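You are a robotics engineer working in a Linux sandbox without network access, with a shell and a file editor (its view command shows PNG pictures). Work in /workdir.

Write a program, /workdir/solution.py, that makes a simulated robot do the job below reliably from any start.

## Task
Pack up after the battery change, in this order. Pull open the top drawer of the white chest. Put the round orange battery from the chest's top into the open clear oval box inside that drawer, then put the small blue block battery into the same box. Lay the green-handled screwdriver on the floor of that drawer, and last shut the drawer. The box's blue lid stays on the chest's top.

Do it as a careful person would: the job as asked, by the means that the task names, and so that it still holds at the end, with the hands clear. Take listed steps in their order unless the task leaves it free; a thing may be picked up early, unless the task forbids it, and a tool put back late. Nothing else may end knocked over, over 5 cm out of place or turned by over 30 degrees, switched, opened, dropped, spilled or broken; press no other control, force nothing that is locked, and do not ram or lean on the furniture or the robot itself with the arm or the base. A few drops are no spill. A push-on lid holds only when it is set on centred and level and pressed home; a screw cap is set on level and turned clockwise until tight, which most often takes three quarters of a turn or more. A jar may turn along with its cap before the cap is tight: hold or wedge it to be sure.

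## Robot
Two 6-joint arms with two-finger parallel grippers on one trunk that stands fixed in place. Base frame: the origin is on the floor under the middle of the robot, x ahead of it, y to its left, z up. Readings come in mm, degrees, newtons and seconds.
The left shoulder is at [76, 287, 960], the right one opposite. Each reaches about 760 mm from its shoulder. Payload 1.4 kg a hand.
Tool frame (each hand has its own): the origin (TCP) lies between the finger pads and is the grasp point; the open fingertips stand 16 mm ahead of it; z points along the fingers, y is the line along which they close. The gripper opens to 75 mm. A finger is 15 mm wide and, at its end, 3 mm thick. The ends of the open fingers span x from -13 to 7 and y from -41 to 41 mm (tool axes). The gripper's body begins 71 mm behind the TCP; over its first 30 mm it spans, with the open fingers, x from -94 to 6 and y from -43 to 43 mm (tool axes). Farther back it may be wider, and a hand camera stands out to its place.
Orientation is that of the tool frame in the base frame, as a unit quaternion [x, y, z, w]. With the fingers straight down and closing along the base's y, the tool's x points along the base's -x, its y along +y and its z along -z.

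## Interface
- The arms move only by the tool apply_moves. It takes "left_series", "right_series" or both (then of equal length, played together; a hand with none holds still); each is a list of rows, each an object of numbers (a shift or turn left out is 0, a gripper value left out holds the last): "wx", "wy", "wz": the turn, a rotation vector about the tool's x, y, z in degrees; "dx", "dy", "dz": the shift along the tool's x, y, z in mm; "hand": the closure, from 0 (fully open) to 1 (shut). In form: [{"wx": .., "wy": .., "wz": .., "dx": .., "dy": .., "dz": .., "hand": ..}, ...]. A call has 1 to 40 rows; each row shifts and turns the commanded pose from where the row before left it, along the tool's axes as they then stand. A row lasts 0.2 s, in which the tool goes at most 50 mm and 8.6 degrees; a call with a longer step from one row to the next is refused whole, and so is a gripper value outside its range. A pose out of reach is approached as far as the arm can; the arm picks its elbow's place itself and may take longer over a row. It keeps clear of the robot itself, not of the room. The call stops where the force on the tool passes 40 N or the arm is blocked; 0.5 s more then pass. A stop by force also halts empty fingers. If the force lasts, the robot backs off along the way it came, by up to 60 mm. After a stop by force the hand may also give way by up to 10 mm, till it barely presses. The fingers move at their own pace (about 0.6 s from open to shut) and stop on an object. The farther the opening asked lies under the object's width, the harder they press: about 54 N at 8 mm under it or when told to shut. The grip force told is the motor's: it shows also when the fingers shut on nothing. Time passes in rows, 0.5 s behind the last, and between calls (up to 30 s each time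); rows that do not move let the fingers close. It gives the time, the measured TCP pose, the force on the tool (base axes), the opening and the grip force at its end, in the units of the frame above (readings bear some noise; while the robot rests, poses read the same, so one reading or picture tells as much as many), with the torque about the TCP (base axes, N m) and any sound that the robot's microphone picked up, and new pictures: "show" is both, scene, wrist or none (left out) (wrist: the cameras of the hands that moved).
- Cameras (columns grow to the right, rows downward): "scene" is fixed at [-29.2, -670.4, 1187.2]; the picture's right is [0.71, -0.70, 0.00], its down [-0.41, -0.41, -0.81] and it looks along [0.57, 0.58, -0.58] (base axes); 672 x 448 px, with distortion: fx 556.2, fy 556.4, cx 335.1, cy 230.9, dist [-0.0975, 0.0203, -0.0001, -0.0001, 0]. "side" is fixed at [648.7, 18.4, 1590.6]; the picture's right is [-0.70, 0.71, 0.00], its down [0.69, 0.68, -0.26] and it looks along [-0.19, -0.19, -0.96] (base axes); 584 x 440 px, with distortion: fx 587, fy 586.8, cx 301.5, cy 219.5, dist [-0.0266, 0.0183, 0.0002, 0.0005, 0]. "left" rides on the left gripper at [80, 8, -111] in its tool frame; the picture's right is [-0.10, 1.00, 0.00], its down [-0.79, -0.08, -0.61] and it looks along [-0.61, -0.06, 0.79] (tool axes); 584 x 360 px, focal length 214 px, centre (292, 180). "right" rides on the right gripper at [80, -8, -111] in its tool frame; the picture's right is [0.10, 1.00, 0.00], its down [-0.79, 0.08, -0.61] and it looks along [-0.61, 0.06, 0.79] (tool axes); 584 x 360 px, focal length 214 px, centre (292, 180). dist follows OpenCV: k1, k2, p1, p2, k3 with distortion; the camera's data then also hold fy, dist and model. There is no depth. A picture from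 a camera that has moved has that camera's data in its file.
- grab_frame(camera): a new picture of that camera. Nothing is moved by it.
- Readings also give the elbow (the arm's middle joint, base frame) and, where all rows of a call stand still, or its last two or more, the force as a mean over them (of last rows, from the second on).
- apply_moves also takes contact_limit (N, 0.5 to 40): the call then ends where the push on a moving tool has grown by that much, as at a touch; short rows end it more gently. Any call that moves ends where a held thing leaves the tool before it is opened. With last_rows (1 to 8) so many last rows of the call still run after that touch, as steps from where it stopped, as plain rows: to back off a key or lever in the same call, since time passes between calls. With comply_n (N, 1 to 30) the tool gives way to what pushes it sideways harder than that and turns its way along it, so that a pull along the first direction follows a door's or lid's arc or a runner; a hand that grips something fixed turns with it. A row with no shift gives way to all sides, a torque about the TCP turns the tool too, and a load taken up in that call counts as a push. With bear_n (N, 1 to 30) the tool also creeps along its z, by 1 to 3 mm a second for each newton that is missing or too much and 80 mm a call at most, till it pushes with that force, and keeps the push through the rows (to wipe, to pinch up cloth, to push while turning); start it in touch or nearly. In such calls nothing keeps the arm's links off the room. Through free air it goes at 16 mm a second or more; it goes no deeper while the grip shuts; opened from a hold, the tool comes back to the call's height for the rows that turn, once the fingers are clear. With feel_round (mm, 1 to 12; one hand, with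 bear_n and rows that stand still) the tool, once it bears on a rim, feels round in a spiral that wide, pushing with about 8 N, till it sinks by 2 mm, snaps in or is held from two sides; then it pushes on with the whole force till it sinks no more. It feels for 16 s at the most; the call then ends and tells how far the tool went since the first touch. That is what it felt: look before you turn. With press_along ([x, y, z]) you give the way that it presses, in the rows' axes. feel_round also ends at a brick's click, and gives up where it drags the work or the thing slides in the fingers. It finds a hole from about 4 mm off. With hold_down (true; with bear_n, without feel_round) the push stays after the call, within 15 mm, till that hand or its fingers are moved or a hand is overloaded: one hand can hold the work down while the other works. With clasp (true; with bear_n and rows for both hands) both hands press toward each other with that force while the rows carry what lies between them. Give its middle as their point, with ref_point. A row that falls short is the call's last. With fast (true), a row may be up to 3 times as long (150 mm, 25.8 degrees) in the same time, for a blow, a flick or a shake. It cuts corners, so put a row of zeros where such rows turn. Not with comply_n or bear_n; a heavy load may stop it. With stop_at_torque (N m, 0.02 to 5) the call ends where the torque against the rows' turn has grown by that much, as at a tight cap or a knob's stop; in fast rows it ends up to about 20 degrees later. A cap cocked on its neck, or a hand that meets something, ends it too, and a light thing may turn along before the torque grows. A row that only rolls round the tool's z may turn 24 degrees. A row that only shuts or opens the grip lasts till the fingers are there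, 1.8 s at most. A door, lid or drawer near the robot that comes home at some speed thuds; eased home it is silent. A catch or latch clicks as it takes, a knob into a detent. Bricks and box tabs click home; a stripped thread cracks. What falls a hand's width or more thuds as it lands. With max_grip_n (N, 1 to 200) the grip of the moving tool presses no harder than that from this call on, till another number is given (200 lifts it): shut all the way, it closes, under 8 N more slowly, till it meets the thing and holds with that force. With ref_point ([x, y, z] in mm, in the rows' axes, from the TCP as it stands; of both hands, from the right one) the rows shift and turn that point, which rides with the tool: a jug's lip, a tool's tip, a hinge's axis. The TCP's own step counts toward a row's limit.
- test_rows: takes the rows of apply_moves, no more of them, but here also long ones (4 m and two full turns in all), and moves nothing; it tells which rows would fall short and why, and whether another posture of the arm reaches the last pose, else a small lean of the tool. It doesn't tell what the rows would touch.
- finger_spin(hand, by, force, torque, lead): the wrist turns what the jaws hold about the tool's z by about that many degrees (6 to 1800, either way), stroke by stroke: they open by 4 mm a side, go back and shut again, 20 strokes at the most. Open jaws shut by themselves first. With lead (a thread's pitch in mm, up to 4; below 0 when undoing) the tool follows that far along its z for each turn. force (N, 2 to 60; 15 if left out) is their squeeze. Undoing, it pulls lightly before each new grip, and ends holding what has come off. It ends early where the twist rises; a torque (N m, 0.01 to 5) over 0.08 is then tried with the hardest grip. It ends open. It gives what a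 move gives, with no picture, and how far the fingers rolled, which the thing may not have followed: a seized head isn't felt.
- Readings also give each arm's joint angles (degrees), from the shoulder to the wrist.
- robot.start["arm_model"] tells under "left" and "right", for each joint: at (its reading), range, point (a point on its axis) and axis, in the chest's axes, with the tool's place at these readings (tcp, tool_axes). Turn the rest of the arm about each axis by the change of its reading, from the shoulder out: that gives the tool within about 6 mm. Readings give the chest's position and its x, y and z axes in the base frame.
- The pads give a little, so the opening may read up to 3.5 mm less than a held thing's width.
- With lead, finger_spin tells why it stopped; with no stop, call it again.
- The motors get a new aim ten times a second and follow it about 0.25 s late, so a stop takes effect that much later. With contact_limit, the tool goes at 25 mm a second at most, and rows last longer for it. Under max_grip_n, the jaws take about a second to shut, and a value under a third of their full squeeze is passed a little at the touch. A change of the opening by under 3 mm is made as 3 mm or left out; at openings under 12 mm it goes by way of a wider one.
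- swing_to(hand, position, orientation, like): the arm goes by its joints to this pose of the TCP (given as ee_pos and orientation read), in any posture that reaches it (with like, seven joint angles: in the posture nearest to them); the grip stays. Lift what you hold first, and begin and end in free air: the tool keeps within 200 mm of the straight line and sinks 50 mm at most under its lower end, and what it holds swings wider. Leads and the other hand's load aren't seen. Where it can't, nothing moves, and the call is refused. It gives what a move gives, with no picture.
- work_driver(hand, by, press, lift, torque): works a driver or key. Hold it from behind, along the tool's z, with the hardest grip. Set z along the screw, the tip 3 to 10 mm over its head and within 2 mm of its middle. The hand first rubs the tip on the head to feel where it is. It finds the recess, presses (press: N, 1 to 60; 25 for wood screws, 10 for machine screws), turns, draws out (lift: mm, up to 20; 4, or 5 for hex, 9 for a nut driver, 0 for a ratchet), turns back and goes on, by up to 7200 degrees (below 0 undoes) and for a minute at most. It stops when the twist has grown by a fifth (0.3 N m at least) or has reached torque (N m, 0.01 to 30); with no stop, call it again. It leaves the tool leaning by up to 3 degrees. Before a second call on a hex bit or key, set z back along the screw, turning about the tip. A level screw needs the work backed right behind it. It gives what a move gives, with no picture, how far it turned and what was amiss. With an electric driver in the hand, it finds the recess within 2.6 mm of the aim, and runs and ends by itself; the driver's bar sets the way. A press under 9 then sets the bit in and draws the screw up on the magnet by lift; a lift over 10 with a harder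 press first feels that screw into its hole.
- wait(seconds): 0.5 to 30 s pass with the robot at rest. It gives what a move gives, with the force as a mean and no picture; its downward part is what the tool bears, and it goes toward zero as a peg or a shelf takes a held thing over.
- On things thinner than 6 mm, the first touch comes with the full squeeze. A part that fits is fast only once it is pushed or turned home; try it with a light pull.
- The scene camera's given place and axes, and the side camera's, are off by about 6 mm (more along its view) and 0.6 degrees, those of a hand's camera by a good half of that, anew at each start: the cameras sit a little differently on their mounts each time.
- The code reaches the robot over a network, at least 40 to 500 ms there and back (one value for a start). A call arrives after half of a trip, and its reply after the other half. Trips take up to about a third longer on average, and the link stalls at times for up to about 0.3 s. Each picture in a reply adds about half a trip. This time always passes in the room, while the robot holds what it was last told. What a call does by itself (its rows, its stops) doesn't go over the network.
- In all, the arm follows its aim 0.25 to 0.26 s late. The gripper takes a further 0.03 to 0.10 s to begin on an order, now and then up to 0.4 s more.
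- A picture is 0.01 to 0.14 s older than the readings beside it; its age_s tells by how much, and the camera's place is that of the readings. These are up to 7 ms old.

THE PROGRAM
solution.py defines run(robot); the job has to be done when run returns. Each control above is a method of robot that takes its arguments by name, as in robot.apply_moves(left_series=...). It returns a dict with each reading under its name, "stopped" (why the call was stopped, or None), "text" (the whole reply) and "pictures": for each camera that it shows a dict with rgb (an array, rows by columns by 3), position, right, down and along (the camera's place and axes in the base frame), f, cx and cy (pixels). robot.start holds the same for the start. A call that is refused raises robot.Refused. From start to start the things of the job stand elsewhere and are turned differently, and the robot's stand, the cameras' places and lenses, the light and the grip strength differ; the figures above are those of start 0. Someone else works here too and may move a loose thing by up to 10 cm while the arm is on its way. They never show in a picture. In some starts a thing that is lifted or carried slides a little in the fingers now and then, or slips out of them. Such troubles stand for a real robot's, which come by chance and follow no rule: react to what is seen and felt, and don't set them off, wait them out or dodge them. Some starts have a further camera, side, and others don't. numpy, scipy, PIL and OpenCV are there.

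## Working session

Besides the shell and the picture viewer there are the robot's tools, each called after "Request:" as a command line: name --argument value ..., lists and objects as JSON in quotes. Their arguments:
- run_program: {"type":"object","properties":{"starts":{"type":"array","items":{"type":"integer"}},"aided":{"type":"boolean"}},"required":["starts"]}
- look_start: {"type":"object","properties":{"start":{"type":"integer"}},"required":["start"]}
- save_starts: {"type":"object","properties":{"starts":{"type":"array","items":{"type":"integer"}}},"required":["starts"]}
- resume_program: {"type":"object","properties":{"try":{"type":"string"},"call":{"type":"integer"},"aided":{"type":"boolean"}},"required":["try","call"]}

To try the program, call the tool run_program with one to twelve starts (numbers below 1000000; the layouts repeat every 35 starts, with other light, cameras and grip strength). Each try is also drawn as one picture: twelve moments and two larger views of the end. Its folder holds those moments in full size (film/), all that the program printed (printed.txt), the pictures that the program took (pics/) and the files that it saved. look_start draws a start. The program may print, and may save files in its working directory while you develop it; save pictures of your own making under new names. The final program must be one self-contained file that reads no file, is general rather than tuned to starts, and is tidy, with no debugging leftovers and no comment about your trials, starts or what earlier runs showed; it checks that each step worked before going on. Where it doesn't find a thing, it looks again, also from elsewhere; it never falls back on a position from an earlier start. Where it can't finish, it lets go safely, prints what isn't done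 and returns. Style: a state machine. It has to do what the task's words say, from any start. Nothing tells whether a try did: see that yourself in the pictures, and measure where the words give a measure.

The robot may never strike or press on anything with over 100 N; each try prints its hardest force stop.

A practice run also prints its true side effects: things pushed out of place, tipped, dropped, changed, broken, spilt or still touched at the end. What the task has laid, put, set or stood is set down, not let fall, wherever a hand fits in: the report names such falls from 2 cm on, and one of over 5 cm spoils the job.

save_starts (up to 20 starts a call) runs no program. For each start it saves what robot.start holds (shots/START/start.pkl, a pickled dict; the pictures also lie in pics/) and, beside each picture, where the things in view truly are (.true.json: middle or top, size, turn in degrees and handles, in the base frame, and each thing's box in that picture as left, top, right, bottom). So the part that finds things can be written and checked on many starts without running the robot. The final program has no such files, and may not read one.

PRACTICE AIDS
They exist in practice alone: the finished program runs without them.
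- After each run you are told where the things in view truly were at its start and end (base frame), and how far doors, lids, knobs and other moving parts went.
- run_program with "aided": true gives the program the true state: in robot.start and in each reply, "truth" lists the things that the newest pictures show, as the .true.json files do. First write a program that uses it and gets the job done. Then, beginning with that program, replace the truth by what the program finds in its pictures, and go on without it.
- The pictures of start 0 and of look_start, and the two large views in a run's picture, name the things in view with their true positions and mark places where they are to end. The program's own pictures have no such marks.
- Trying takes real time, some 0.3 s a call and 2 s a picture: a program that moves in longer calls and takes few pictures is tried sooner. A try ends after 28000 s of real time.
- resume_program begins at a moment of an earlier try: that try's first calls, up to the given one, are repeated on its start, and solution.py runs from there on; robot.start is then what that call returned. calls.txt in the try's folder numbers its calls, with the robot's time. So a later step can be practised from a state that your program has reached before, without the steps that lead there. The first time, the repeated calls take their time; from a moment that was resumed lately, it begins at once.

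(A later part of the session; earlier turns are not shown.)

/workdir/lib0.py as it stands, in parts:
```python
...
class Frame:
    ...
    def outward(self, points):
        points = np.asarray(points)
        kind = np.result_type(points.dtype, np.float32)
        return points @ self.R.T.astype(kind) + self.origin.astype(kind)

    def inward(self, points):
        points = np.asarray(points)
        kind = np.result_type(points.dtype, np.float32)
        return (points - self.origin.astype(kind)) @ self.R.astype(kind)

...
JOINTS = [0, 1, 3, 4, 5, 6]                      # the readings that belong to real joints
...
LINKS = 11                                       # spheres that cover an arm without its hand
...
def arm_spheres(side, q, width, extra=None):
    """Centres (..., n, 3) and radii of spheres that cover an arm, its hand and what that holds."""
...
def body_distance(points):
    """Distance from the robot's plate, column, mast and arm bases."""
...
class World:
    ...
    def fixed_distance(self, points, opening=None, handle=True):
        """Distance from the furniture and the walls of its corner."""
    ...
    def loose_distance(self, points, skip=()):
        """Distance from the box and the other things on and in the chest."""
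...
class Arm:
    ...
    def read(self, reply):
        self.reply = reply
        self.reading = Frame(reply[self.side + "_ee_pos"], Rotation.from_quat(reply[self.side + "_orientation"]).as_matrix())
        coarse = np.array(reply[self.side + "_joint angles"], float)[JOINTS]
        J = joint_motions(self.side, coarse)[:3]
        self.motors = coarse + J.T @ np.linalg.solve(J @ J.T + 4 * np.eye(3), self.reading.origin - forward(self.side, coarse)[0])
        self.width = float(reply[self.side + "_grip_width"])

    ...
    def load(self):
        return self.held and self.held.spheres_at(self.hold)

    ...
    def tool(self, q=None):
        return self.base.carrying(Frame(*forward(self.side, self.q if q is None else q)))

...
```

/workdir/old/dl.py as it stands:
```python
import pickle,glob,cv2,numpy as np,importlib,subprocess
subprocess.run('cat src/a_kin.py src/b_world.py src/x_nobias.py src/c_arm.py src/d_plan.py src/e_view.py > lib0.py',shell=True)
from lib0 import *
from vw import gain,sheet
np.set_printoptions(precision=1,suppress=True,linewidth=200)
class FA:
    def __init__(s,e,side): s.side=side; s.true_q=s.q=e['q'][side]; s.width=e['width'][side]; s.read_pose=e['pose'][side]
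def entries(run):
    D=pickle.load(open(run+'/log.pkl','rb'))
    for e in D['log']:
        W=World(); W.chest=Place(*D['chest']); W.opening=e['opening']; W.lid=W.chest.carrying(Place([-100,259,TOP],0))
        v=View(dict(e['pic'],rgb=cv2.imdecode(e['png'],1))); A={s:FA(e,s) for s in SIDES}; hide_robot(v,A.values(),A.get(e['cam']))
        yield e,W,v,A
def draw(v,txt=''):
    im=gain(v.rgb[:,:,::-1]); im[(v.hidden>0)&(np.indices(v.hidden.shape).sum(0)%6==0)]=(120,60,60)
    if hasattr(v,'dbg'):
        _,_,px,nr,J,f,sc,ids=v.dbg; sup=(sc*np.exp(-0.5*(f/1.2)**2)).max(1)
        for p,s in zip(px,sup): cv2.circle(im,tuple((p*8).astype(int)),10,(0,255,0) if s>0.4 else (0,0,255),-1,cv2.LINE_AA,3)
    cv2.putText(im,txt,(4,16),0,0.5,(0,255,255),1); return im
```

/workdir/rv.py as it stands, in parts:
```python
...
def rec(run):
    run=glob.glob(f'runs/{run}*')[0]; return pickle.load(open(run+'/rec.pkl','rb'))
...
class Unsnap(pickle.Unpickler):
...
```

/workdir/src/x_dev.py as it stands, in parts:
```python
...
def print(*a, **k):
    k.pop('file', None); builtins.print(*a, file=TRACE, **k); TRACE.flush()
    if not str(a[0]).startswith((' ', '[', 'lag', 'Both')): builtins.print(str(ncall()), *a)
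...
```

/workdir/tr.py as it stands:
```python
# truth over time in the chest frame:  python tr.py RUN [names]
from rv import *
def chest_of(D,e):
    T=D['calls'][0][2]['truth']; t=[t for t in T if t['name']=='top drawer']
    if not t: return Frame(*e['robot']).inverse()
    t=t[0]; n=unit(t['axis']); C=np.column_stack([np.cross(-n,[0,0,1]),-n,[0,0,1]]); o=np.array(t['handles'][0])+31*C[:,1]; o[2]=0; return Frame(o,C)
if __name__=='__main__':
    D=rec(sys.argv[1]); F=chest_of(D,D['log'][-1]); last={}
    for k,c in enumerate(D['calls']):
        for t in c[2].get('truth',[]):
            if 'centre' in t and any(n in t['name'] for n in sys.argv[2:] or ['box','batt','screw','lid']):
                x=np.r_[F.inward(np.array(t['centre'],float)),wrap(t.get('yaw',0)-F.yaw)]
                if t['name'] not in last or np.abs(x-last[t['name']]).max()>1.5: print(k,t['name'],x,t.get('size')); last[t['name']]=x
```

```bash
cd /workdir && export OMP_NUM_THREADS=1 OPENBLAS_NUM_THREADS=1 && python audit.py 018 | grep -v "changed by as much"; awk '/deliver blue/ {p=1} /choose_grasp screw/ {p=0} p' runs/018_start17/trace.txt | cut -c1-210; python tr.py 018_start17 oval block zinc
```

```text
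018_start15 DONE box[22, 173, -70]; zinc- z435 in; block z437 in; cross z434 out; falls r31,r36,r3,r4; trim max 3.4 n>3 2; unsure 0 noroute 3 stops 1 relay 0 cpu 89
018_start16 DONE box[-63, 182, -46]; zinc- z435 in; block z441 in; cross z434 out; falls r23,r35,r3; trim max 2.8 n>3 0; unsure 0 noroute 0 stops 0 relay 0 cpu 44
018_start17 DONE box[-1, 264, -71]; oval box moved 22/-7; zinc- z435 in; block z437 in; cross z434 out; falls r36,l39,l31,r3; trim max 33.7 n>3 6; unsure 0 noroute 5 stops 6 relay 0 cpu 84
      !! 94 apply_moves stopped in row 2 (left hand): the force on the tool passed its limit at 40 N (the readings are from after the stop); the commanded p
      !! 97 apply_moves stopped in row 7 (left hand): the force on the tool passed its limit at 45 N (the readings are from after the stop); the commanded p
018_start19 DONE box[-28, 285, 30]; zinc- z435 in; block z437 in; cross z434 out; falls r91,r94,r0; trim max 2.1 n>3 0; unsure 0 noroute 2 stops 0 relay 0 cpu 55
018_start21 DONE box[-65, 208, 121]; zinc- z435 in; block z452 in; cross z434 out; falls r28,r42,r0; trim max 3.1 n>3 1; unsure 0 noroute 1 stops 0 relay 0 cpu 54
018_start25 DONE box[-58, 254, 72]; zinc- z435 in; block z437 in; cross z434 out; falls r0,l53,l48,l0,l0,l0,l0,l0; trim max 4.9 n>3 9; unsure 0 noroute 2 stops 1 relay 1 cpu 164
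018_start26 DONE box[21, 195, 91]; zinc- z435 in; block z437 in; cross z434 out; falls l39,r34,r0,r0; trim max 3.3 n>3 1; unsure 0 noroute 3 stops 1 relay 0 cpu 81
018_start27 DONE box[-26, 195, -13]; zinc- z435 in; block z437 in; cross z434 out; falls r27,r36,r0; trim max 1.3 n>3 0; unsure 0 noroute 0 stops 0 relay 0 cpu 42
[81] deliver blue battery cpu 40
   look 82 left sure 0.85 open 291.2 doubt 2.1 screwd [140.8 197.1 611.8] 168 ±1.7;
   hold [-4.6  0.   7.5] -> [-5.7  0.   9.9] turn 7.9 shown 0.75 agree 0.98
   look 85 left sure 0.83 open 291.4 doubt 2.7
   hold [-5.7  0.   9.9] -> [-6.4  0.   9.9] turn 0.8 shown 0.74 agree 0.98
   box [ -4.7 -31.7 425. ] 107.6 score 29 rival 14
    plan_into_box left cost 28 [ 142.8   20.7 -168.5   -7.8   -8.     0.8    2.1] p [ 20.9 -35.6 482.5] fall 39
   trim 90 [0.3 1.2 0.1] at [ 31.4 -43.6 562. ]
   !! 91 apply_moves stopped in row 6 (left hand): the force on the tool changed by as much as was asked; the commanded pose now lies on the row's line, as far along as the tool got t: 217.8 left_ee_pos: [408.9
   !! 94 apply_moves stopped in row 2 (left hand): the force on the tool passed its limit at 40 N (the readings are from after the stop); the commanded pose is now the measured one t: 223.1 left_ee_pos: [404.0,
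   trim 94 [11.3 11.4 22.2] at [ 25.1 -38.8 514.3]
   !! 95 apply_moves stopped in row 4 (left hand): the force on the tool changed by as much as was asked; the commanded pose now lies on the row's line, as far along as the tool got t: 225.2 left_ee_pos: [403.5
   !! 97 apply_moves stopped in row 7 (left hand): the force on the tool passed its limit at 45 N (the readings are from after the stop); the commanded pose is now the measured one t: 229.2 left_ee_pos: [400.1,
   trim 97 [14.4  1.5 30.4] at [ 20.9 -35.6 482.5]
deliver: the hand is held up with the blue battery
[97] recover blue battery cpu 42
[98] deliver blue battery cpu 42
   look 99 left sure 0.83 open 291.4 doubt 2.6
   hold [-6.4  0.   9.9] -> [-6.2  0.   9.8] turn -0.5 shown 0.74 agree 0.98
   look 103 left sure 0.86 open 291.5 doubt 2.5 orange [-26.2  -5.3 431.9] 107 ±1.7;
   hold [-6.2  0.   9.8] -> [-2.3  0.  17.4] turn 35.2 shown 0.74 agree 0.86
   box [-17.  -33.8 425. ] 103.8 score 22 rival 12
deliver: the clear box has been moved
[104] recover blue battery cpu 44
[104] find_the_box blue battery cpu 44
   look 105 scene sure 0.84 open 291.4  screwd [140.8 197.1 611.8] 168 ±1.7;
   look 106 side sure 0.89 open 291.3  screwd [140.8 197.1 611.8] 168 ±1.7;
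   look 108 left sure 0.93 open 291.3 doubt 1.9 orange [-26.2  -5.3 431.9] 107 ±1.7;
   no route left [ 33.2  52.6 109.8  21.1  75.8 -13.7] [  6.6  32.2 138.3   3.7  64.1 -40. ] (42, True)
   no route left [ 33.2  52.6 109.8  21.1  75.8 -13.7] [  6.6  32.2 138.3   3.7  64.1 -40. ] (15.0, True)
   look 110 left sure 0.88 open 291.2 doubt 1.9 orange [-26.2  -5.3 431.9] 107 ±1.7;
   no route left [  6.9  31.  136.9   7.3  63.7 -39.3] [41.  68.2 90.4 21.9 89.3 35.6] (42, True)
   no route left [  6.9  31.  136.9   7.3  63.7 -39.3] [41.  68.2 90.4 21.9 89.3 35.6] (15.0, True)
   no route left [  6.9  31.  136.9   7.3  63.7 -39.3] [41.  68.2 90.4 21.9 89.3 35.6] (42, False)
   look 112 left sure 0.89 open 291.3 doubt 1.7 screwd [140.8 197.1 611.8] 168 ±1.7;
   box [-19.2 -33.4 425. ] 102.3 score 72 rival 46
[112] deliver blue battery cpu 67
   look 113 left sure 0.88 open 291.3 doubt 1.5 screwd [140.8 197.1 611.8] 168 ±1.7;
   hold [-2.3  0.  17.4] -> [-5.9  0.  11.8] turn -23.0 shown 0.73 agree 0.91
   look 116 left sure 0.82 open 291.3 doubt 2.1
   hold [-5.9  0.  11.8] -> [-4.3  0.  15.9] turn 15.2 shown 0.74 agree 0.94
   box [-18.2 -33.9 425. ] 103.0 score 26 rival 16
    plan_into_box left cost 22 [ 11.5  18.1  17.2 -34.5  -3.8   0.7   2. ] p [-16.7 -68.6 480.2] fall 31
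   trim 122 [0.4 0.7 6.6] at [-28.4 -70.9 568.9]
   trim 127 [-2.  10.7 10.4] at [-21.4 -69.5 515.7]
   !! 128 apply_moves stopped in row 7 (left hand): the force on the tool changed by as much as was asked; the commanded pose now lies on the row's line, as far along as the tool got t: 315.4 left_ee_pos: [427.
   trim 133 [-1.1  2.5  0.4] at [-16.7 -68.6 480.2]
   grip 134 32 -> 31.6 tool [-17.9 -65.5 480.8]
[135] confirm blue battery cpu 69
   look 136 left sure 0.86 open 291.4 doubt 1.9
0 zinc-carbon battery [-27.6 162.  610.   46. ] [50.0, 14.0, 14.0]
0 block battery [ 94.   48.9 612.   90. ] [26.0, 18.0, 48.0]
26 oval box [ -0.7 -27.5 474.  -71. ] [179.0, 96.0, 98.0]
48 zinc-carbon battery [-25.5 161.3 610.   39. ] [50.0, 14.0, 14.0]
49 zinc-carbon battery [-16.3 164.9 652.   39. ] [50.0, 14.0, 14.0]
52 zinc-carbon battery [  18.4  -60.7  569.  -177. ] [50.0, 14.0, 14.0]
55 zinc-carbon battery [  20.5  -61.4  565.  -177. ] [50.0, 14.0, 14.0]
56 zinc-carbon battery [  18.4  -62.1  565.  -177. ] [50.0, 14.0, 14.0]
57 zinc-carbon battery [   5.7  -50.8  517.  -176. ] [50.0, 14.0, 14.0]
58 zinc-carbon battery [   5.7  -49.4  515.  -177. ] [50.0, 14.0, 14.0]
59 zinc-carbon battery [   8.5  -48.   514.  -177. ] [50.0, 14.0, 14.0]
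61 zinc-carbon battery [   7.1  -48.   516.  -176. ] [50.0, 14.0, 14.0]
62 zinc-carbon battery [  -2.1  -40.2  484.  -177. ] [50.0, 14.0, 14.0]
63 zinc-carbon battery [  2.8  -4.1 435.  165. ] [50.0, 14.0, 14.0]
63 oval box [ -4.9 -28.9 474.  -72. ] [179.0, 96.0, 98.0]
81 block battery [ 94.   43.2 654.   91. ] [26.0, 18.0, 48.0]
84 block battery [ 29.7 -39.5 558.   98. ] [26.0, 18.0, 48.0]
87 block battery [ 27.6 -41.6 555.   99. ] [26.0, 18.0, 48.0]
88 block battery [ 26.2 -37.4 555.   99. ] [26.0, 18.0, 48.0]
89 block battery [ 26.9 -42.3 554.   99. ] [26.0, 18.0, 48.0]
90 block battery [ 25.5 -39.5 555.   99. ] [26.0, 18.0, 48.0]
91 zinc-carbon battery [  4.2  -4.1 437.  165. ] [50.0, 14.0, 14.0]
91 oval box [ -0.7 -27.5 478.  -72. ] [179.0, 96.0, 98.0]
91 block battery [ 28.3 -19.7 531.   99. ] [26.0, 18.0, 48.0]
94 zinc-carbon battery [  6.4  -3.4 438.  163. ] [50.0, 14.0, 14.0]
94 oval box [  2.1 -27.5 479.  -73. ] [179.0, 96.0, 98.0]
94 block battery [ 31.8 -23.2 530.   99. ] [26.0, 18.0, 48.0]
95 zinc-carbon battery [  7.8  -3.4 438.  161. ] [50.0, 14.0, 14.0]
97 zinc-carbon battery [ -1.4   8.6 442.  108. ] [50.0, 14.0, 14.0]
97 oval box [ -3.5 -26.1 488.  -90. ] [179.0, 96.0, 98.0]
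97 block battery [ 29.  -31.7 506.   99. ] [26.0, 18.0, 48.0]
98 zinc-carbon battery [-33.9   0.1 435.  109. ] [50.0, 14.0, 14.0]
98 oval box [-21.9 -31.7 474.  -78. ] [179.0, 96.0, 98.0]
98 block battery [ 29.  -40.2 571.   99. ] [26.0, 18.0, 48.0]
101 block battery [ -4.9 -51.5 565.  -75. ] [26.0, 18.0, 48.0]
102 block battery [ -4.9 -50.1 566.  -77. ] [26.0, 18.0, 48.0]
107 block battery [  41.7 -156.2  664.    -2. ] [26.0, 18.0, 48.0]
109 block battery [ -42.4 -230.4  717.    -6. ] [26.0, 18.0, 48.0]
111 block battery [ 70.7 -94.6 613.   40. ] [26.0, 18.0, 48.0]
115 block battery [-23.3 -65.6 561.  -73. ] [26.0, 18.0, 48.0]
118 block battery [-26.9 -62.1 570.  -73. ] [26.0, 18.0, 48.0]
119 block battery [-26.9 -69.2 568.  -73. ] [26.0, 18.0, 48.0]
120 block battery [-29.7 -60.7 570.  -74. ] [26.0, 18.0, 48.0]
121 block battery [-27.6 -65.6 569.  -73. ] [26.0, 18.0, 48.0]
122 block battery [-26.9 -67.8 568.  -73. ] [26.0, 18.0, 48.0]
123 block battery [-24.  -63.5 518.  -73. ] [26.0, 18.0, 48.0]
124 block battery [-22.6 -57.9 519.  -73. ] [26.0, 18.0, 48.0]
126 block battery [-23.3 -55.7 519.  -73. ] [26.0, 18.0, 48.0]
128 block battery [-19.1 -57.2 517.  -74. ] [26.0, 18.0, 48.0]
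130 block battery [-13.4 -75.5 468.  -74. ] [26.0, 18.0, 48.0]
131 block battery [-21.9 -60.  473.  -72. ] [26.0, 18.0, 48.0]
132 block battery [-17.  -67.8 473.  -73. ] [26.0, 18.0, 48.0]
133 block battery [-17.7 -62.8 474.  -73. ] [26.0, 18.0, 48.0]
134 block battery [-15.6 -63.5 437.  -69. ] [26.0, 18.0, 48.0]
192 zinc-carbon battery [-33.9 288.6 435.  109. ] [50.0, 14.0, 14.0]
192 oval box [-21.9 256.8 474.  -78. ] [179.0, 96.0, 98.0]
192 block battery [-15.6 226.4 437.  -69. ] [26.0, 18.0, 48.0]
193 zinc-carbon battery [-33.2 290.7 435.  109. ] [50.0, 14.0, 14.0]
```

```bash
cd /workdir && awk '/choose_grasp screw/ {p=1} /shut_drawer/ {p=0} p' runs/018_start25/trace.txt | grep -v "trim\|look" | cut -c1-170
```

```text
[140] choose_grasp screwdriver cpu 49
   grasp left cost 7 [-48.9  -0.   -0.2 -12.3   1.7] p [208.6  82.4 617.6] fall 0 ('axis', 1, 'total', 14, '')
[141] pick screwdriver cpu 67
   grip 144 42 -> 41.5 tool [239.   31.5 674.9]
    plan_grasp left cost 8 [-48.8   0.1  -0.2 -10.3   1.6] p [209.9  81.7 617.7] fall 0
    plan_grasp left cost 8 [-48.8   0.1  -0.2 -10.3   1.6] p [209.9  81.7 617.7] fall 0
   grip 156 0 -> 17.1 tool [210.6  82.6 619.1]
[157] deliver screwdriver cpu 71
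   hold [5.9 0.  2.2] -> [8.4 0.  3. ] turn 5.9 shown 0.62 agree 0.98
   hold [8.4 0.  3. ] -> [8.6 0.  2.9] turn 0.1 shown 0.62 agree 0.99
   hold [8.6 0.  2.9] -> [8.9 0.  3. ] turn 0.8 shown 0.61 agree 0.98
    plan_lay left cost 8 [171.6  52.8  71.6  -0.2   0.1] p [172.5  55.2 621. ] fall 0
   grip 177 30 -> 30.1 tool [172.   55.6 621.2]
[178] choose_grasp screwdriver cpu 73
   grasp left cost 7 [-44.4   0.    1.  -12.    1.4] p [172.2  60.9 618.2] fall 0 ('axis', 1, 'total', 10, '')
[183] pick screwdriver cpu 91
   grip 187 42 -> 42.1 tool [226.2  42.5 666.7]
    plan_grasp left cost 7 [-44.3   0.    0.7 -12.    1.4] p [172.7  59.9 618.2] fall 0
    plan_grasp left cost 7 [-44.3   0.    0.7 -12.    1.4] p [172.7  59.9 618.2] fall 0
   grip 198 0 -> 17.1 tool [173.7  60.3 619.2]
[199] deliver screwdriver cpu 93
   hold [7.2 0.  2. ] -> [7.9 0.  1.4] turn 1.0 shown 0.74 agree 0.91
   hold [7.9 0.  1.4] -> [12.3  0.   5. ] turn 11.1 shown 0.75 agree 0.97
    plan_lay None
deliver: the screwdriver doesn't fit in this way
[204] recover screwdriver cpu 94
[204] deliver screwdriver cpu 94
   hold [12.3  0.   5. ] -> [12.7  0.   5.4] turn 0.9 shown 0.76 agree 0.98
   hold [12.7  0.   5.4] -> [12.9  0.   5.6] turn 0.4 shown 0.76 agree 0.98
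   hold [12.9  0.   5.6] -> [14.2  0.   4.6] turn 0.9 shown 0.76 agree 0.96
    plan_lay left cost 8 [ 61.7  53.  108.    0.    0. ] p [ 60.7  56.3 626.5] fall 0
   grip 222 30 -> 30.1 tool [ 61.5  56.6 626.8]
[223] choose_grasp screwdriver cpu 97
   grasp left cost 7 [-45.1   0.1   1.8 -11.8   0.3] p [ 61.8  58.4 618.2] fall 0 ('axis', 1, 'total', 9, '')
[228] pick screwdriver cpu 109
   grip 232 42 -> 42.1 tool [132.7  64.2 668.9]
    plan_grasp left cost 7 [-45.1   0.1   1.3 -11.9   0.4] p [ 61.6  58.8 618.2] fall 0
    plan_grasp left cost 7 [-45.1   0.1   1.3 -11.9   0.4] p [ 61.6  58.8 618.2] fall 0
   grip 244 0 -> 17.4 tool [ 61.   58.3 618.9]
[245] deliver screwdriver cpu 110
   hold [7.4 0.  1.6] -> [12.  0.  3.] turn 10.3 shown 0.73 agree 0.96
   hold [12.  0.  3.] -> [12.5  0.   3.2] turn 0.9 shown 0.73 agree 0.98
   hold [12.5  0.   3.2] -> [12.4  0.   3.6] turn 0.1 shown 0.73 agree 0.97
    plan_lay left cost 8 [137.   54.1  71.2  -0.    0.3] p [138.2  57.8 624.3] fall 0
   grip 261 30 -> 30.1 tool [138.4  58.9 625.8]
[262] choose_grasp screwdriver cpu 112
   grasp left cost 7 [-44.   -0.   -3.8 -12.    0.6] p [140.9  60.8 618.3] fall 0 ('axis', 1, 'total', 7, '')
[267] pick screwdriver cpu 129
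   grip 271 42 -> 42.1 tool [209.1  59.3 673.4]
    plan_grasp left cost 7 [-44.    0.   -4.5 -11.9   0.6] p [141.5  60.3 618.3] fall 0
    plan_grasp left cost 7 [-44.    0.   -4.5 -11.9   0.6] p [141.5  60.3 618.3] fall 0
   grip 280 0 -> 17.4 tool [142.1  60.7 619.2]
[281] deliver screwdriver cpu 131
   hold [7.3 0.  2. ] -> [6.1 0.  4.3] turn 0.6 shown 0.75 agree 0.89
   hold [6.1 0.  4.3] -> [11.   0.   7.7] turn 11.8 shown 0.77 agree 0.96
    plan_lay None
deliver: the screwdriver doesn't fit in this way
[286] recover screwdriver cpu 132
[286] deliver screwdriver cpu 132
   hold [11.   0.   7.7] -> [11.2  0.   7.8] turn 0.5 shown 0.77 agree 0.98
   hold [11.2  0.   7.8] -> [11.3  0.   7.8] turn 0.1 shown 0.77 agree 0.98
   hold [11.3  0.   7.8] -> [11.5  0.   5.4] turn -2.1 shown 0.77 agree 0.95
    plan_lay left cost 9 [199.   49.6  88.1   0.    0.1] p [199.1  51.8 624.5] fall 0
   grip 303 30 -> 30.1 tool [199.6  48.4 621.4]
[304] choose_grasp screwdriver cpu 135
   grasp left cost 6 [-39.7   0.    1.5 -11.9   0.4] p [199.7  55.2 618.8] fall 0 ('axis', 1, 'total', 7, '')
[309] pick screwdriver cpu 153
   grip 313 42 -> 42.1 tool [274.8  46.1 673.7]
    plan_grasp left cost 6 [-39.7   0.    1.2 -11.8   0.4] p [200.3  54.6 618.7] fall 0
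    plan_grasp left cost 6 [-39.7  -0.    1.2 -12.    0.4] p [200.3  54.8 618.7] fall 0
   grip 324 0 -> 17.4 tool [200.   54.7 619.5]
[325] deliver screwdriver cpu 154
   hold [7.7 0.  2.6] -> [ 9.2  0.  -0.1] turn 1.9 shown 0.79 agree 0.93
   hold [ 9.2  0.  -0.1] -> [9.8 0.  0.3] turn 1.5 shown 0.79 agree 0.89
    plan_lay left cost 2 [ -29.6 -197.   180.     0.     0.1] p [ -36.5 -197.   440.9] fall 0
   grip 343 30 -> 30.1 tool [ -37.6 -194.8  441.2]
[344] confirm screwdriver cpu 156
```

```bash
cd /workdir && export OMP_NUM_THREADS=1 OPENBLAS_NUM_THREADS=1 && python - <<'E'
from rv import *
D=rec('018_start17')
for k in list(range(84,98))+list(range(115,134)):
    n,kw,r=D['calls'][k]
    if 'left_ee_pos' in r:
        rows=kw.get('left_series',[]); print(k,n,len(rows),np.array(r['left_joint angles'])[JOINTS],r['left_ee_pos'],r['left_wrist_force'],'cmd',np.sum([[x.get(a,0) for a in('dx','dy','dz','wx','wy','wz')] for x in rows],0), r['text'][:r['text'].index('t: ')][:80])
D=rec('018_start25')
for k in range(199,205):
    for t in D['calls'][k][2].get('truth',[]):
        if 'screwd' in t['name']: print(k,t)
E
python rv.py 2 018_start17:85,116 018_start25:200,203
```

```text
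84 apply_moves 13 [ 39.3  72.5 100.6 -11.2 103.3  88.4] [394.7, 20.0, 569.2] [-0.3, -1.4, -1.1] cmd [-48.7 105.7  97.3  13.6 -16.7  -9. ] 
86 wait 0 [ 39.2  72.6 100.6 -11.3 103.3  88.4] [395.2, 20.5, 569.0] [-1.3, 0.1, 2.2] cmd 0.0 
87 apply_moves 2 [ 39.2  73.  100.2 -10.5 103.7  89.3] [394.6, 23.1, 566.3] [-2.7, 1.3, 2.8] cmd [-1.2  3.8  2.5 -1.  -0.5 -0.7] 
88 apply_moves 2 [ 39.1  73.2 100.1 -11.6 104.   89.3] [398.4, 21.4, 566.8] [0.0, -0.1, 0.9] cmd [-0.  -2.9  0.   0.7 -0.  -0.2] 
89 apply_moves 3 [ 39.1  73.  100.1 -10.4 103.6  89.2] [394.6, 23.6, 565.9] [-0.3, 0.9, -2.0] cmd [-0.2 -9.1 -7.7  0.5  0.6 -0.1] 
90 apply_moves 2 [ 39.3  73.  100.  -11.1 104.   89.2] [396.6, 21.2, 566.8] [0.9, -1.5, -3.1] cmd [ 1.  -1.1  0.3  0.5 -0.4  0.2] 
91 apply_moves 6 [ 38.8  79.3  92.9 -12.4 101.4  88.9] [408.9, 7.1, 543.2] [0.0, 0.4, 1.2] cmd [ 7.1 22.7 53.1 -1.6  0.4  0.5] 
92 wait 0 [ 38.8  79.3  92.9 -12.4 101.4  88.9] [409.0, 7.0, 543.3] [0.8, 0.2, 1.2] cmd 0.0 
93 apply_moves 6 [ 38.5  79.8  92.  -11.1 101.1  88.4] [408.2, 8.7, 540.4] [-9.5, 7.8, 23.7] cmd [-4.8 27.5 23.3 -2.9 -2.4  0.8] 
94 apply_moves 2 [38.3 79.6 91.5 -9.  99.4 88.2] [404.0, 7.2, 541.6] [0.7, 1.3, 0.1] cmd [-2.6 -3.   6.2  1.  -1.  -0.4] 
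95 apply_moves 10 [38.1 79.8 90.4 -7.6 98.3 87.6] [403.5, 5.5, 541.3] [0.1, -0.4, 1.1] cmd [-5.7 28.6 56.5 -0.7 -4.5 -0.1] 
96 wait 0 [38.1 79.8 90.4 -7.6 98.3 87.6] [403.6, 5.5, 541.3] [0.6, -0.1, 1.2] cmd 0.0 
97 apply_moves 10 [37.8 84.3 86.6 -6.3 98.6 87.4] [400.1, 12.6, 517.5] [4.4, -1.1, -13.2] cmd [-7.9 28.8 56.4 -0.1 -5.6 -1. ] 
115 apply_moves 26 [ 29.1  76.2  83.2  19.3  70.  -93.2] [425.3, 78.7, 569.5] [-5.1, 1.4, 4.2] cmd [  6.  114.   36.7  12.6  -8.1 112.8] 
117 wait 0 [ 29.1  76.2  83.2  19.3  70.  -93.2] [425.4, 78.7, 569.6] [-3.7, 2.0, 3.2] cmd 0.0 
118 apply_moves 3 [ 28.8  74.6  83.6  20.   70.2 -93.6] [431.1, 79.2, 579.8] [0.9, -2.1, -3.2] cmd [ -1.   10.9 -20.1  -1.4   1.    0.8] 
119 apply_moves 4 [ 28.7  74.7  84.6  19.7  70.4 -93.9] [426.2, 83.3, 576.3] [-0.2, -0.6, 0.1] cmd [  3.1 -16.2  12.6   2.1  -0.1  -0.7] 
120 apply_moves 3 [ 28.9  74.8  83.4  19.5  70.4 -94.1] [433.0, 77.5, 578.8] [-0.1, -0.4, 1.1] cmd [-2.4 11.4 -2.4 -1.2  0.1  0.7] 
121 apply_moves 2 [ 28.7  74.8  83.8  20.1  70.4 -93.9] [429.0, 81.6, 577.5] [-0.4, -0.6, 0.5] cmd [ 1.6 -7.8  1.4  0.8 -0.  -1.1] 
122 apply_moves 2 [ 28.8  74.8  84.2  19.8  70.4 -93.8] [426.8, 82.1, 576.5] [0.3, -0.2, -0.2] cmd [-1.1 -1.2  0.7  0.2 -0.   0.1] 
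123 apply_moves 6 [ 29.7  84.7  76.5  16.9  70.4 -92.5] [425.6, 75.2, 526.4] [-2.5, 3.2, 2.6] cmd [ 8.8  1.8 51.2 -0.7 -0.   0.1] 
124 apply_moves 2 [ 30.   84.8  75.9  16.4  70.4 -92.1] [428.6, 70.4, 527.5] [-3.7, 2.2, 2.1] cmd [-1.6  5.9 -1.1 -0.6  0.   0.4] 
125 apply_moves 2 [ 29.9  84.8  75.9  16.3  70.4 -93.1] [431.0, 69.9, 527.7] [-1.7, 1.2, 2.1] cmd [ 1.7  2.5 -1.  -0.3  0.   0.9] 
126 apply_moves 2 [ 29.9  84.8  75.9  16.1  70.4 -92.7] [431.2, 69.9, 527.7] [-0.7, 1.3, 2.0] cmd [ 0.4  0.5 -0.4 -0.1  0.  -0.6] 
127 apply_moves 2 [ 29.9  84.8  75.9  16.1  70.4 -92.7] [431.3, 70.0, 527.7] [-0.5, 0.4, 0.0] cmd [-0.1  0.8 -0.3 -0.   0.   0. ] 
128 apply_moves 9 [ 29.3  86.5  72.3  20.4  67.4 -93.9] [427.7, 67.0, 525.4] [-0.1, -0.1, -0.6] cmd [ 5.  -3.8 34.9  0.  -0.1  0.1] 
129 wait 0 [ 29.3  86.5  72.3  20.1  67.6 -93.9] [429.2, 66.6, 525.4] [0.7, 1.0, 0.0] cmd 0.0 
130 apply_moves 8 [ 30.5  94.9  67.8  17.3  70.2 -92.7] [409.8, 75.9, 475.9] [-1.1, 0.6, 0.5] cmd [ 17.1 -18.7  46.4   0.4   3.2  -0.7] 
131 apply_moves 4 [ 30.5  93.8  68.1  14.3  71.5 -91.2] [427.3, 70.6, 482.7] [-1.1, 1.0, -1.8] cmd [ -3.1  20.1 -14.1  -2.9   0.5   0.3] 
132 apply_moves 5 [ 30.7  94.   68.4  16.   70.7 -91.7] [417.5, 72.3, 481.3] [-2.1, 1.2, 3.6] cmd [ -2.1 -22.6  11.    3.6  -1.8  -0.1] 
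133 apply_moves 2 [ 30.5  94.   68.   15.6  70.7 -91.9] [421.8, 70.7, 481.9] [-5.5, 3.2, 4.0] cmd [ 2.   6.7 -1.8 -1.2  0.2  0.2] 
199 {'name': 'cross-head screwdriver', 'centre': [517.0, -155.0, 646.0], 'size': [170.0, 18.0, 18.0], 'yaw': -65.0, 'tilt': 2, 'foot_top_z': [634.0, 658.0]}
199 {'name': 'stubby flat screwdriver', 'centre': [514.0, -74.0, 434.0], 'size': [90.0, 18.0, 18.0], 'yaw': -43.0, 'tilt': 0, 'foot_top_z': [425.0, 443.0]}
200 {'name': 'cross-head screwdriver', 'centre': [517.0, -155.0, 646.0], 'size': [170.0, 18.0, 18.0], 'yaw': -65.0, 'tilt': 2, 'foot_top_z': [634.0, 658.0]}
200 {'name': 'stubby flat screwdriver', 'centre': [514.0, -74.0, 434.0], 'size': [90.0, 18.0, 18.0], 'yaw': -43.0, 'tilt': 0, 'foot_top_z': [425.0, 443.0]}
201 {'name': 'cross-head screwdriver', 'centre': [517.0, -155.0, 646.0], 'size': [170.0, 18.0, 18.0], 'yaw': -65.0, 'tilt': 2, 'foot_top_z': [634.0, 658.0]}
201 {'name': 'stubby flat screwdriver', 'centre': [514.0, -74.0, 434.0], 'size': [90.0, 18.0, 18.0], 'yaw': -43.0, 'tilt': 0, 'foot_top_z': [425.0, 443.0]}
202 {'name': 'cross-head screwdriver', 'centre': [492.0, 193.0, 556.0], 'size': [170.0, 18.0, 18.0], 'yaw': 45.0, 'tilt': 0, 'foot_top_z': [546.0, 565.0]}
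202 {'name': 'stubby flat screwdriver', 'centre': [514.0, -74.0, 434.0], 'size': [90.0, 18.0, 18.0], 'yaw': -43.0, 'tilt': 0, 'foot_top_z': [425.0, 443.0]}
203 {'name': 'cross-head screwdriver', 'centre': [492.0, 193.0, 556.0], 'size': [170.0, 18.0, 18.0], 'yaw': 45.0, 'tilt': 0, 'foot_top_z': [546.0, 565.0]}
203 {'name': 'stubby flat screwdriver', 'centre': [514.0, -74.0, 434.0], 'size': [90.0, 18.0, 18.0], 'yaw': -43.0, 'tilt': 0, 'foot_top_z': [425.0, 443.0]}
204 {'name': 'cross-head screwdriver', 'centre': [492.0, 193.0, 556.0], 'size': [170.0, 18.0, 18.0], 'yaw': 45.0, 'tilt': 0, 'foot_top_z': [546.0, 565.0]}
204 {'name': 'stubby flat screwdriver', 'centre': [514.0, -74.0, 434.0], 'size': [90.0, 18.0, 18.0], 'yaw': -43.0, 'tilt': 0, 'foot_top_z': [425.0, 443.0]}
```

View /workdir/v/m.png

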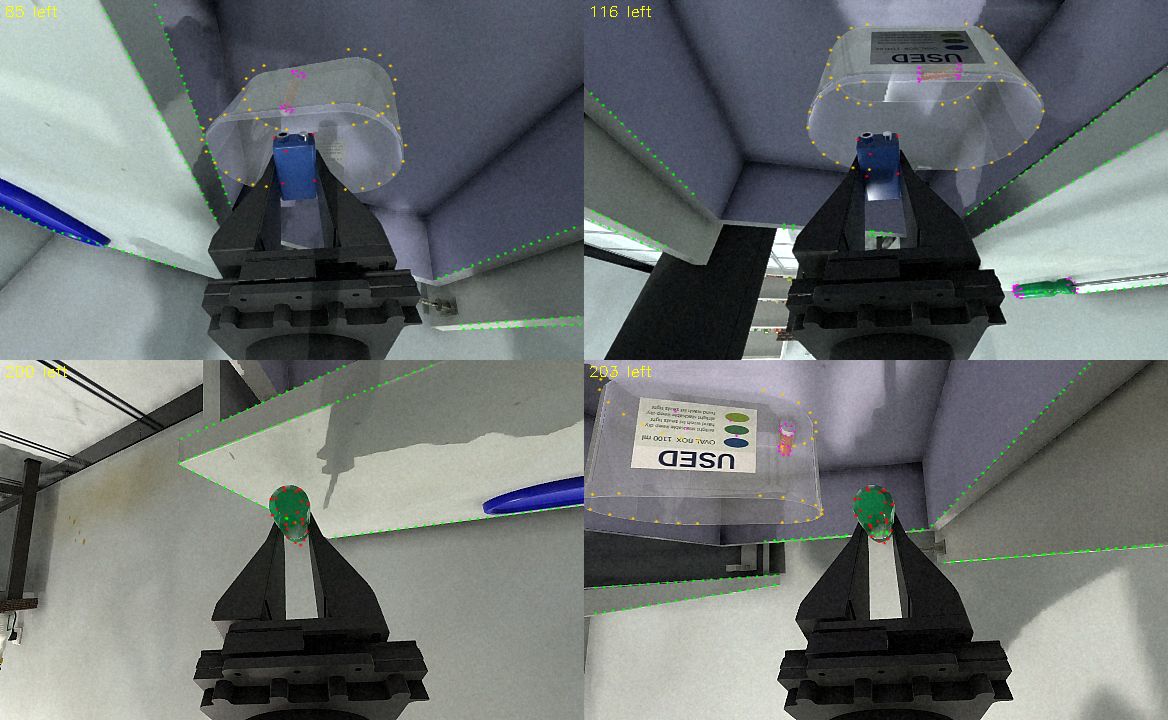

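```bash
cd /workdir && export OMP_NUM_THREADS=1 OPENBLAS_NUM_THREADS=1 && tail -1 runs/018_start17/trace.txt; cat > near.py <<'E'
# nearest parts at given calls:  python near.py RUN side calls...
from tr import *
D=rec(sys.argv[1]); side=sys.argv[2]
for c in map(int,sys.argv[3:]):
    S=[x for x in D['snaps'] if x[0]>=c][0]; J=Unsnap(io.BytesIO(S[2])).load(); a=J.arms[side]; a.read(D['calls'][c][2]); a.other.read(D['calls'][c][2]); W=J.world
    C,r=arm_spheres(side,a.q,a.width); P=a.base.outward(C); T=a.tool(); print(c,'tool',T.origin,'z',T.R[:,2].round(2).tolist(),'x',T.R[:,0].round(2).tolist())
    for n,d in (('fixed',W.fixed_distance(P[None])[0]-r),('loose',W.loose_distance(P[None],list(W.things.values()))[0]-r),('own',np.where(np.arange(len(r))<len(r)-LINKS,1,np.arange(len(r))>len(r)-LINKS+1)*(body_distance(C)-r-999)+999)):
        k=np.argsort(d)[:2]; print('   ',n,*[f'{d[i]:.0f} #{i-len(r)} local {T.inward(P[i])} r{r[i]:.0f} at {P[i]};' for i in k])
E
python near.py 018_start17 left 90 91 123 127 128 130 133; ls runs/018_start17/film | head -20; grep -n "^1[23][0-9]" runs/018_start17/calls.txt | cut -c1-100 | head -14
```

```text
lag [0.06, 0.61, 0.21, 0.24, 0.38, 0.3] [0.1, 0.83, 0.22, 0.42, 0.21, 0.23] cpu 84.547885936
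90 tool [ 31.7 -42.3 562.1] z [-0.28, 0.22, -0.93] x [0.95, 0.22, -0.24]
    fixed 21 #-140 local [  5.  -30.8 -42. ] r1 at [ 43.6 -21.1 608.5]; 21 #-156 local [  5.  -27.8 -34. ] r1 at [ 41.8 -22.2 600.2];
    loose 16 #-21 local [ -44.    0. -110.] r31 at [ 21.5 -76.1 675.2]; 28 #-236 local [ 5.  14.9 15. ] r1 at [ 34.5 -52.1 542.9];
    own 126 #-3 local [ -62.6   -1.1 -237.9] r40 at [  40.2 -107.1  799.3]; 126 #-4 local [ -73.4   -8.2 -281. ] r36 at [  41.1 -112.2  844. ];
91 tool [ 32.9 -23.8 537.8] z [-0.25, 0.26, -0.93] x [0.96, 0.22, -0.19]
    fixed 1 #-100 local [  5.  -37.8 -58. ] r1 at [ 46.   -2.  602.4]; 2 #-122 local [  5.  -34.8 -50. ] r1 at [ 44.5  -2.7 594. ];
    loose 9 #-238 local [  5.  -14.8  15. ] r1 at [ 31.6  -4.9 527.3]; 9 #-237 local [  5.  -13.9  15. ] r1 at [ 31.8  -5.8 527. ];
    own 130 #-5 local [ -77.9  -17.4 -330.4] r38 at [  37.5 -109.5  866.7]; 133 #-6 local [ -88.7  -27.  -383.4] r46 at [  38.8 -116.5  921.2];
123 tool [-22.9 -66.4 525.3] z [0.31, 0.07, -0.95] x [-0.9, -0.29, -0.31]
    fixed 11 #-78 local [-95.   33.9 -58. ] r1 at [ 35.2 -10.2 609. ]; 12 #-81 local [-85.   34.3 -58. ] r1 at [ 26.  -12.7 605.9];
    loose 26 #-196 local [ 5.  18.8 -8. ] r1 at [-35.5 -50.4 530.8]; 26 #-195 local [ 5.  13.8 -8. ] r1 at [-34.  -55.2 530.9];
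    own 129 #-9 local [-126.6 -199.4 -429.8] r30 at [  19.4 -248.3  978.8]; 141 #-8 local [-130.6 -141.8 -435.9] r52 at [   4.1 -192.5  984.1];
127 tool [-23.4 -58.8 526.1] z [0.3, 0.09, -0.95] x [-0.91, -0.28, -0.31]
    fixed 8 #-81 local [-85.   34.3 -58. ] r1 at [ 26.5  -7.3 607.6]; 8 #-78 local [-95.   33.9 -58. ] r1 at [ 35.7  -4.9 610.7];
    loose 27 #-196 local [ 5.  18.8 -8. ] r1 at [-35.8 -42.9 532. ]; 28 #-195 local [ 5.  13.8 -8. ] r1 at [-34.3 -47.7 532.1];
    own 128 #-9 local [-128.4 -196.5 -432.7] r30 at [  20.2 -248.   978.5]; 141 #-8 local [-131.8 -138.7 -437.6] r52 at [   5.1 -192.2  983.8];
128 tool [-18.6 -59.1 524.1] z [0.36, 0.06, -0.93] x [-0.89, -0.28, -0.36]
    fixed 7 #-81 local [-85.   34.3 -58. ] r1 at [ 26.7  -6.4 607.4]; 8 #-102 local [-85.   31.4 -50. ] r1 at [ 30.4  -8.7 600.1];
    loose 27 #-1 local [ -44.6   58.  -166.3] r38 at [-54.7  -1.8 692.8]; 30 #-181 local [  5.   20.8 -16. ] r1 at [-34.6 -41.5 536.4];
    own 124 #-9 local [-141.8 -210.3 -417. ] r30 at [  17.7 -248.2  972.6]; 137 #-8 local [-144.6 -152.5 -422.4] r52 at [   2.  -192.4  976.2];
130 tool [-13.2 -78.  475.3] z [0.32, 0.03, -0.95] x [-0.91, -0.28, -0.31]
    fixed 5 #-1 local [ -45.8   58.  -166.3] r38 at [-40.8 -14.7 643.7]; 15 #-47 local [-86.  35. -90.] r8 at [ 26.3 -22.8 585.4];
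    loose 2 #-122 local [  5.  -34.8 -50. ] r1 at [ -23.9 -114.3  523.3]; 3 #-144 local [-58.  -21.4 -34. ] r1 at [ 34.5 -83.1 527.1];
    own 98 #-9 local [-130.7 -201.1 -436.4] r30 at [  22.4 -247.3  942.2]; 109 #-8 local [-131.9 -143.1 -434.5] r52 at [   7.9 -191.3  937.3];
133 tool [-17.8 -66.  480.7] z [0.3, 0.07, -0.95] x [-0.91, -0.29, -0.31]
    fixed 6 #-48 local [-86.  35. -79.] r8 at [ 26.3 -13.4 581.4]; 6 #-47 local [-86.  35. -90.] r8 at [ 23.  -14.2 591.9];
    loose 8 #-144 local [-58.  -21.4 -34. ] r1 at [ 30.9 -72.3 531.3]; 9 #-143 local [-58.  -13.8 -34. ] r1 at [ 28.6 -65.  531.2];
    own 100 #-9 local [-127.5 -196.  -442.4] r30 at [  22.3 -247.1  945.4]; 111 #-8 local [-129.1 -138.  -439.2] r52 at [   7.8 -191.   941.4];
00_0s.png
01_27s.png
02_57s.png
03_76s.png
04_106s.png
05_140s.png
06_176s.png
07_222s.png
08_267s.png
09_330s.png
10_407s.png
11_467s.png
120:120 301.2 s apply_moves
121:121 302.5 s apply_moves
122:122 303.8 s apply_moves
123:123 307.3 s apply_moves
124:124 308.6 s apply_moves
125:125 309.9 s apply_moves
126:126 311.2 s apply_moves
127:127 312.4 s apply_moves
128:128 315.4 s apply_moves
129:129 317.2 s wait
130:130 319.7 s apply_moves
131:131 321.4 s apply_moves
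132:132 323.4 s apply_moves
133:133 324.7 s apply_moves
```

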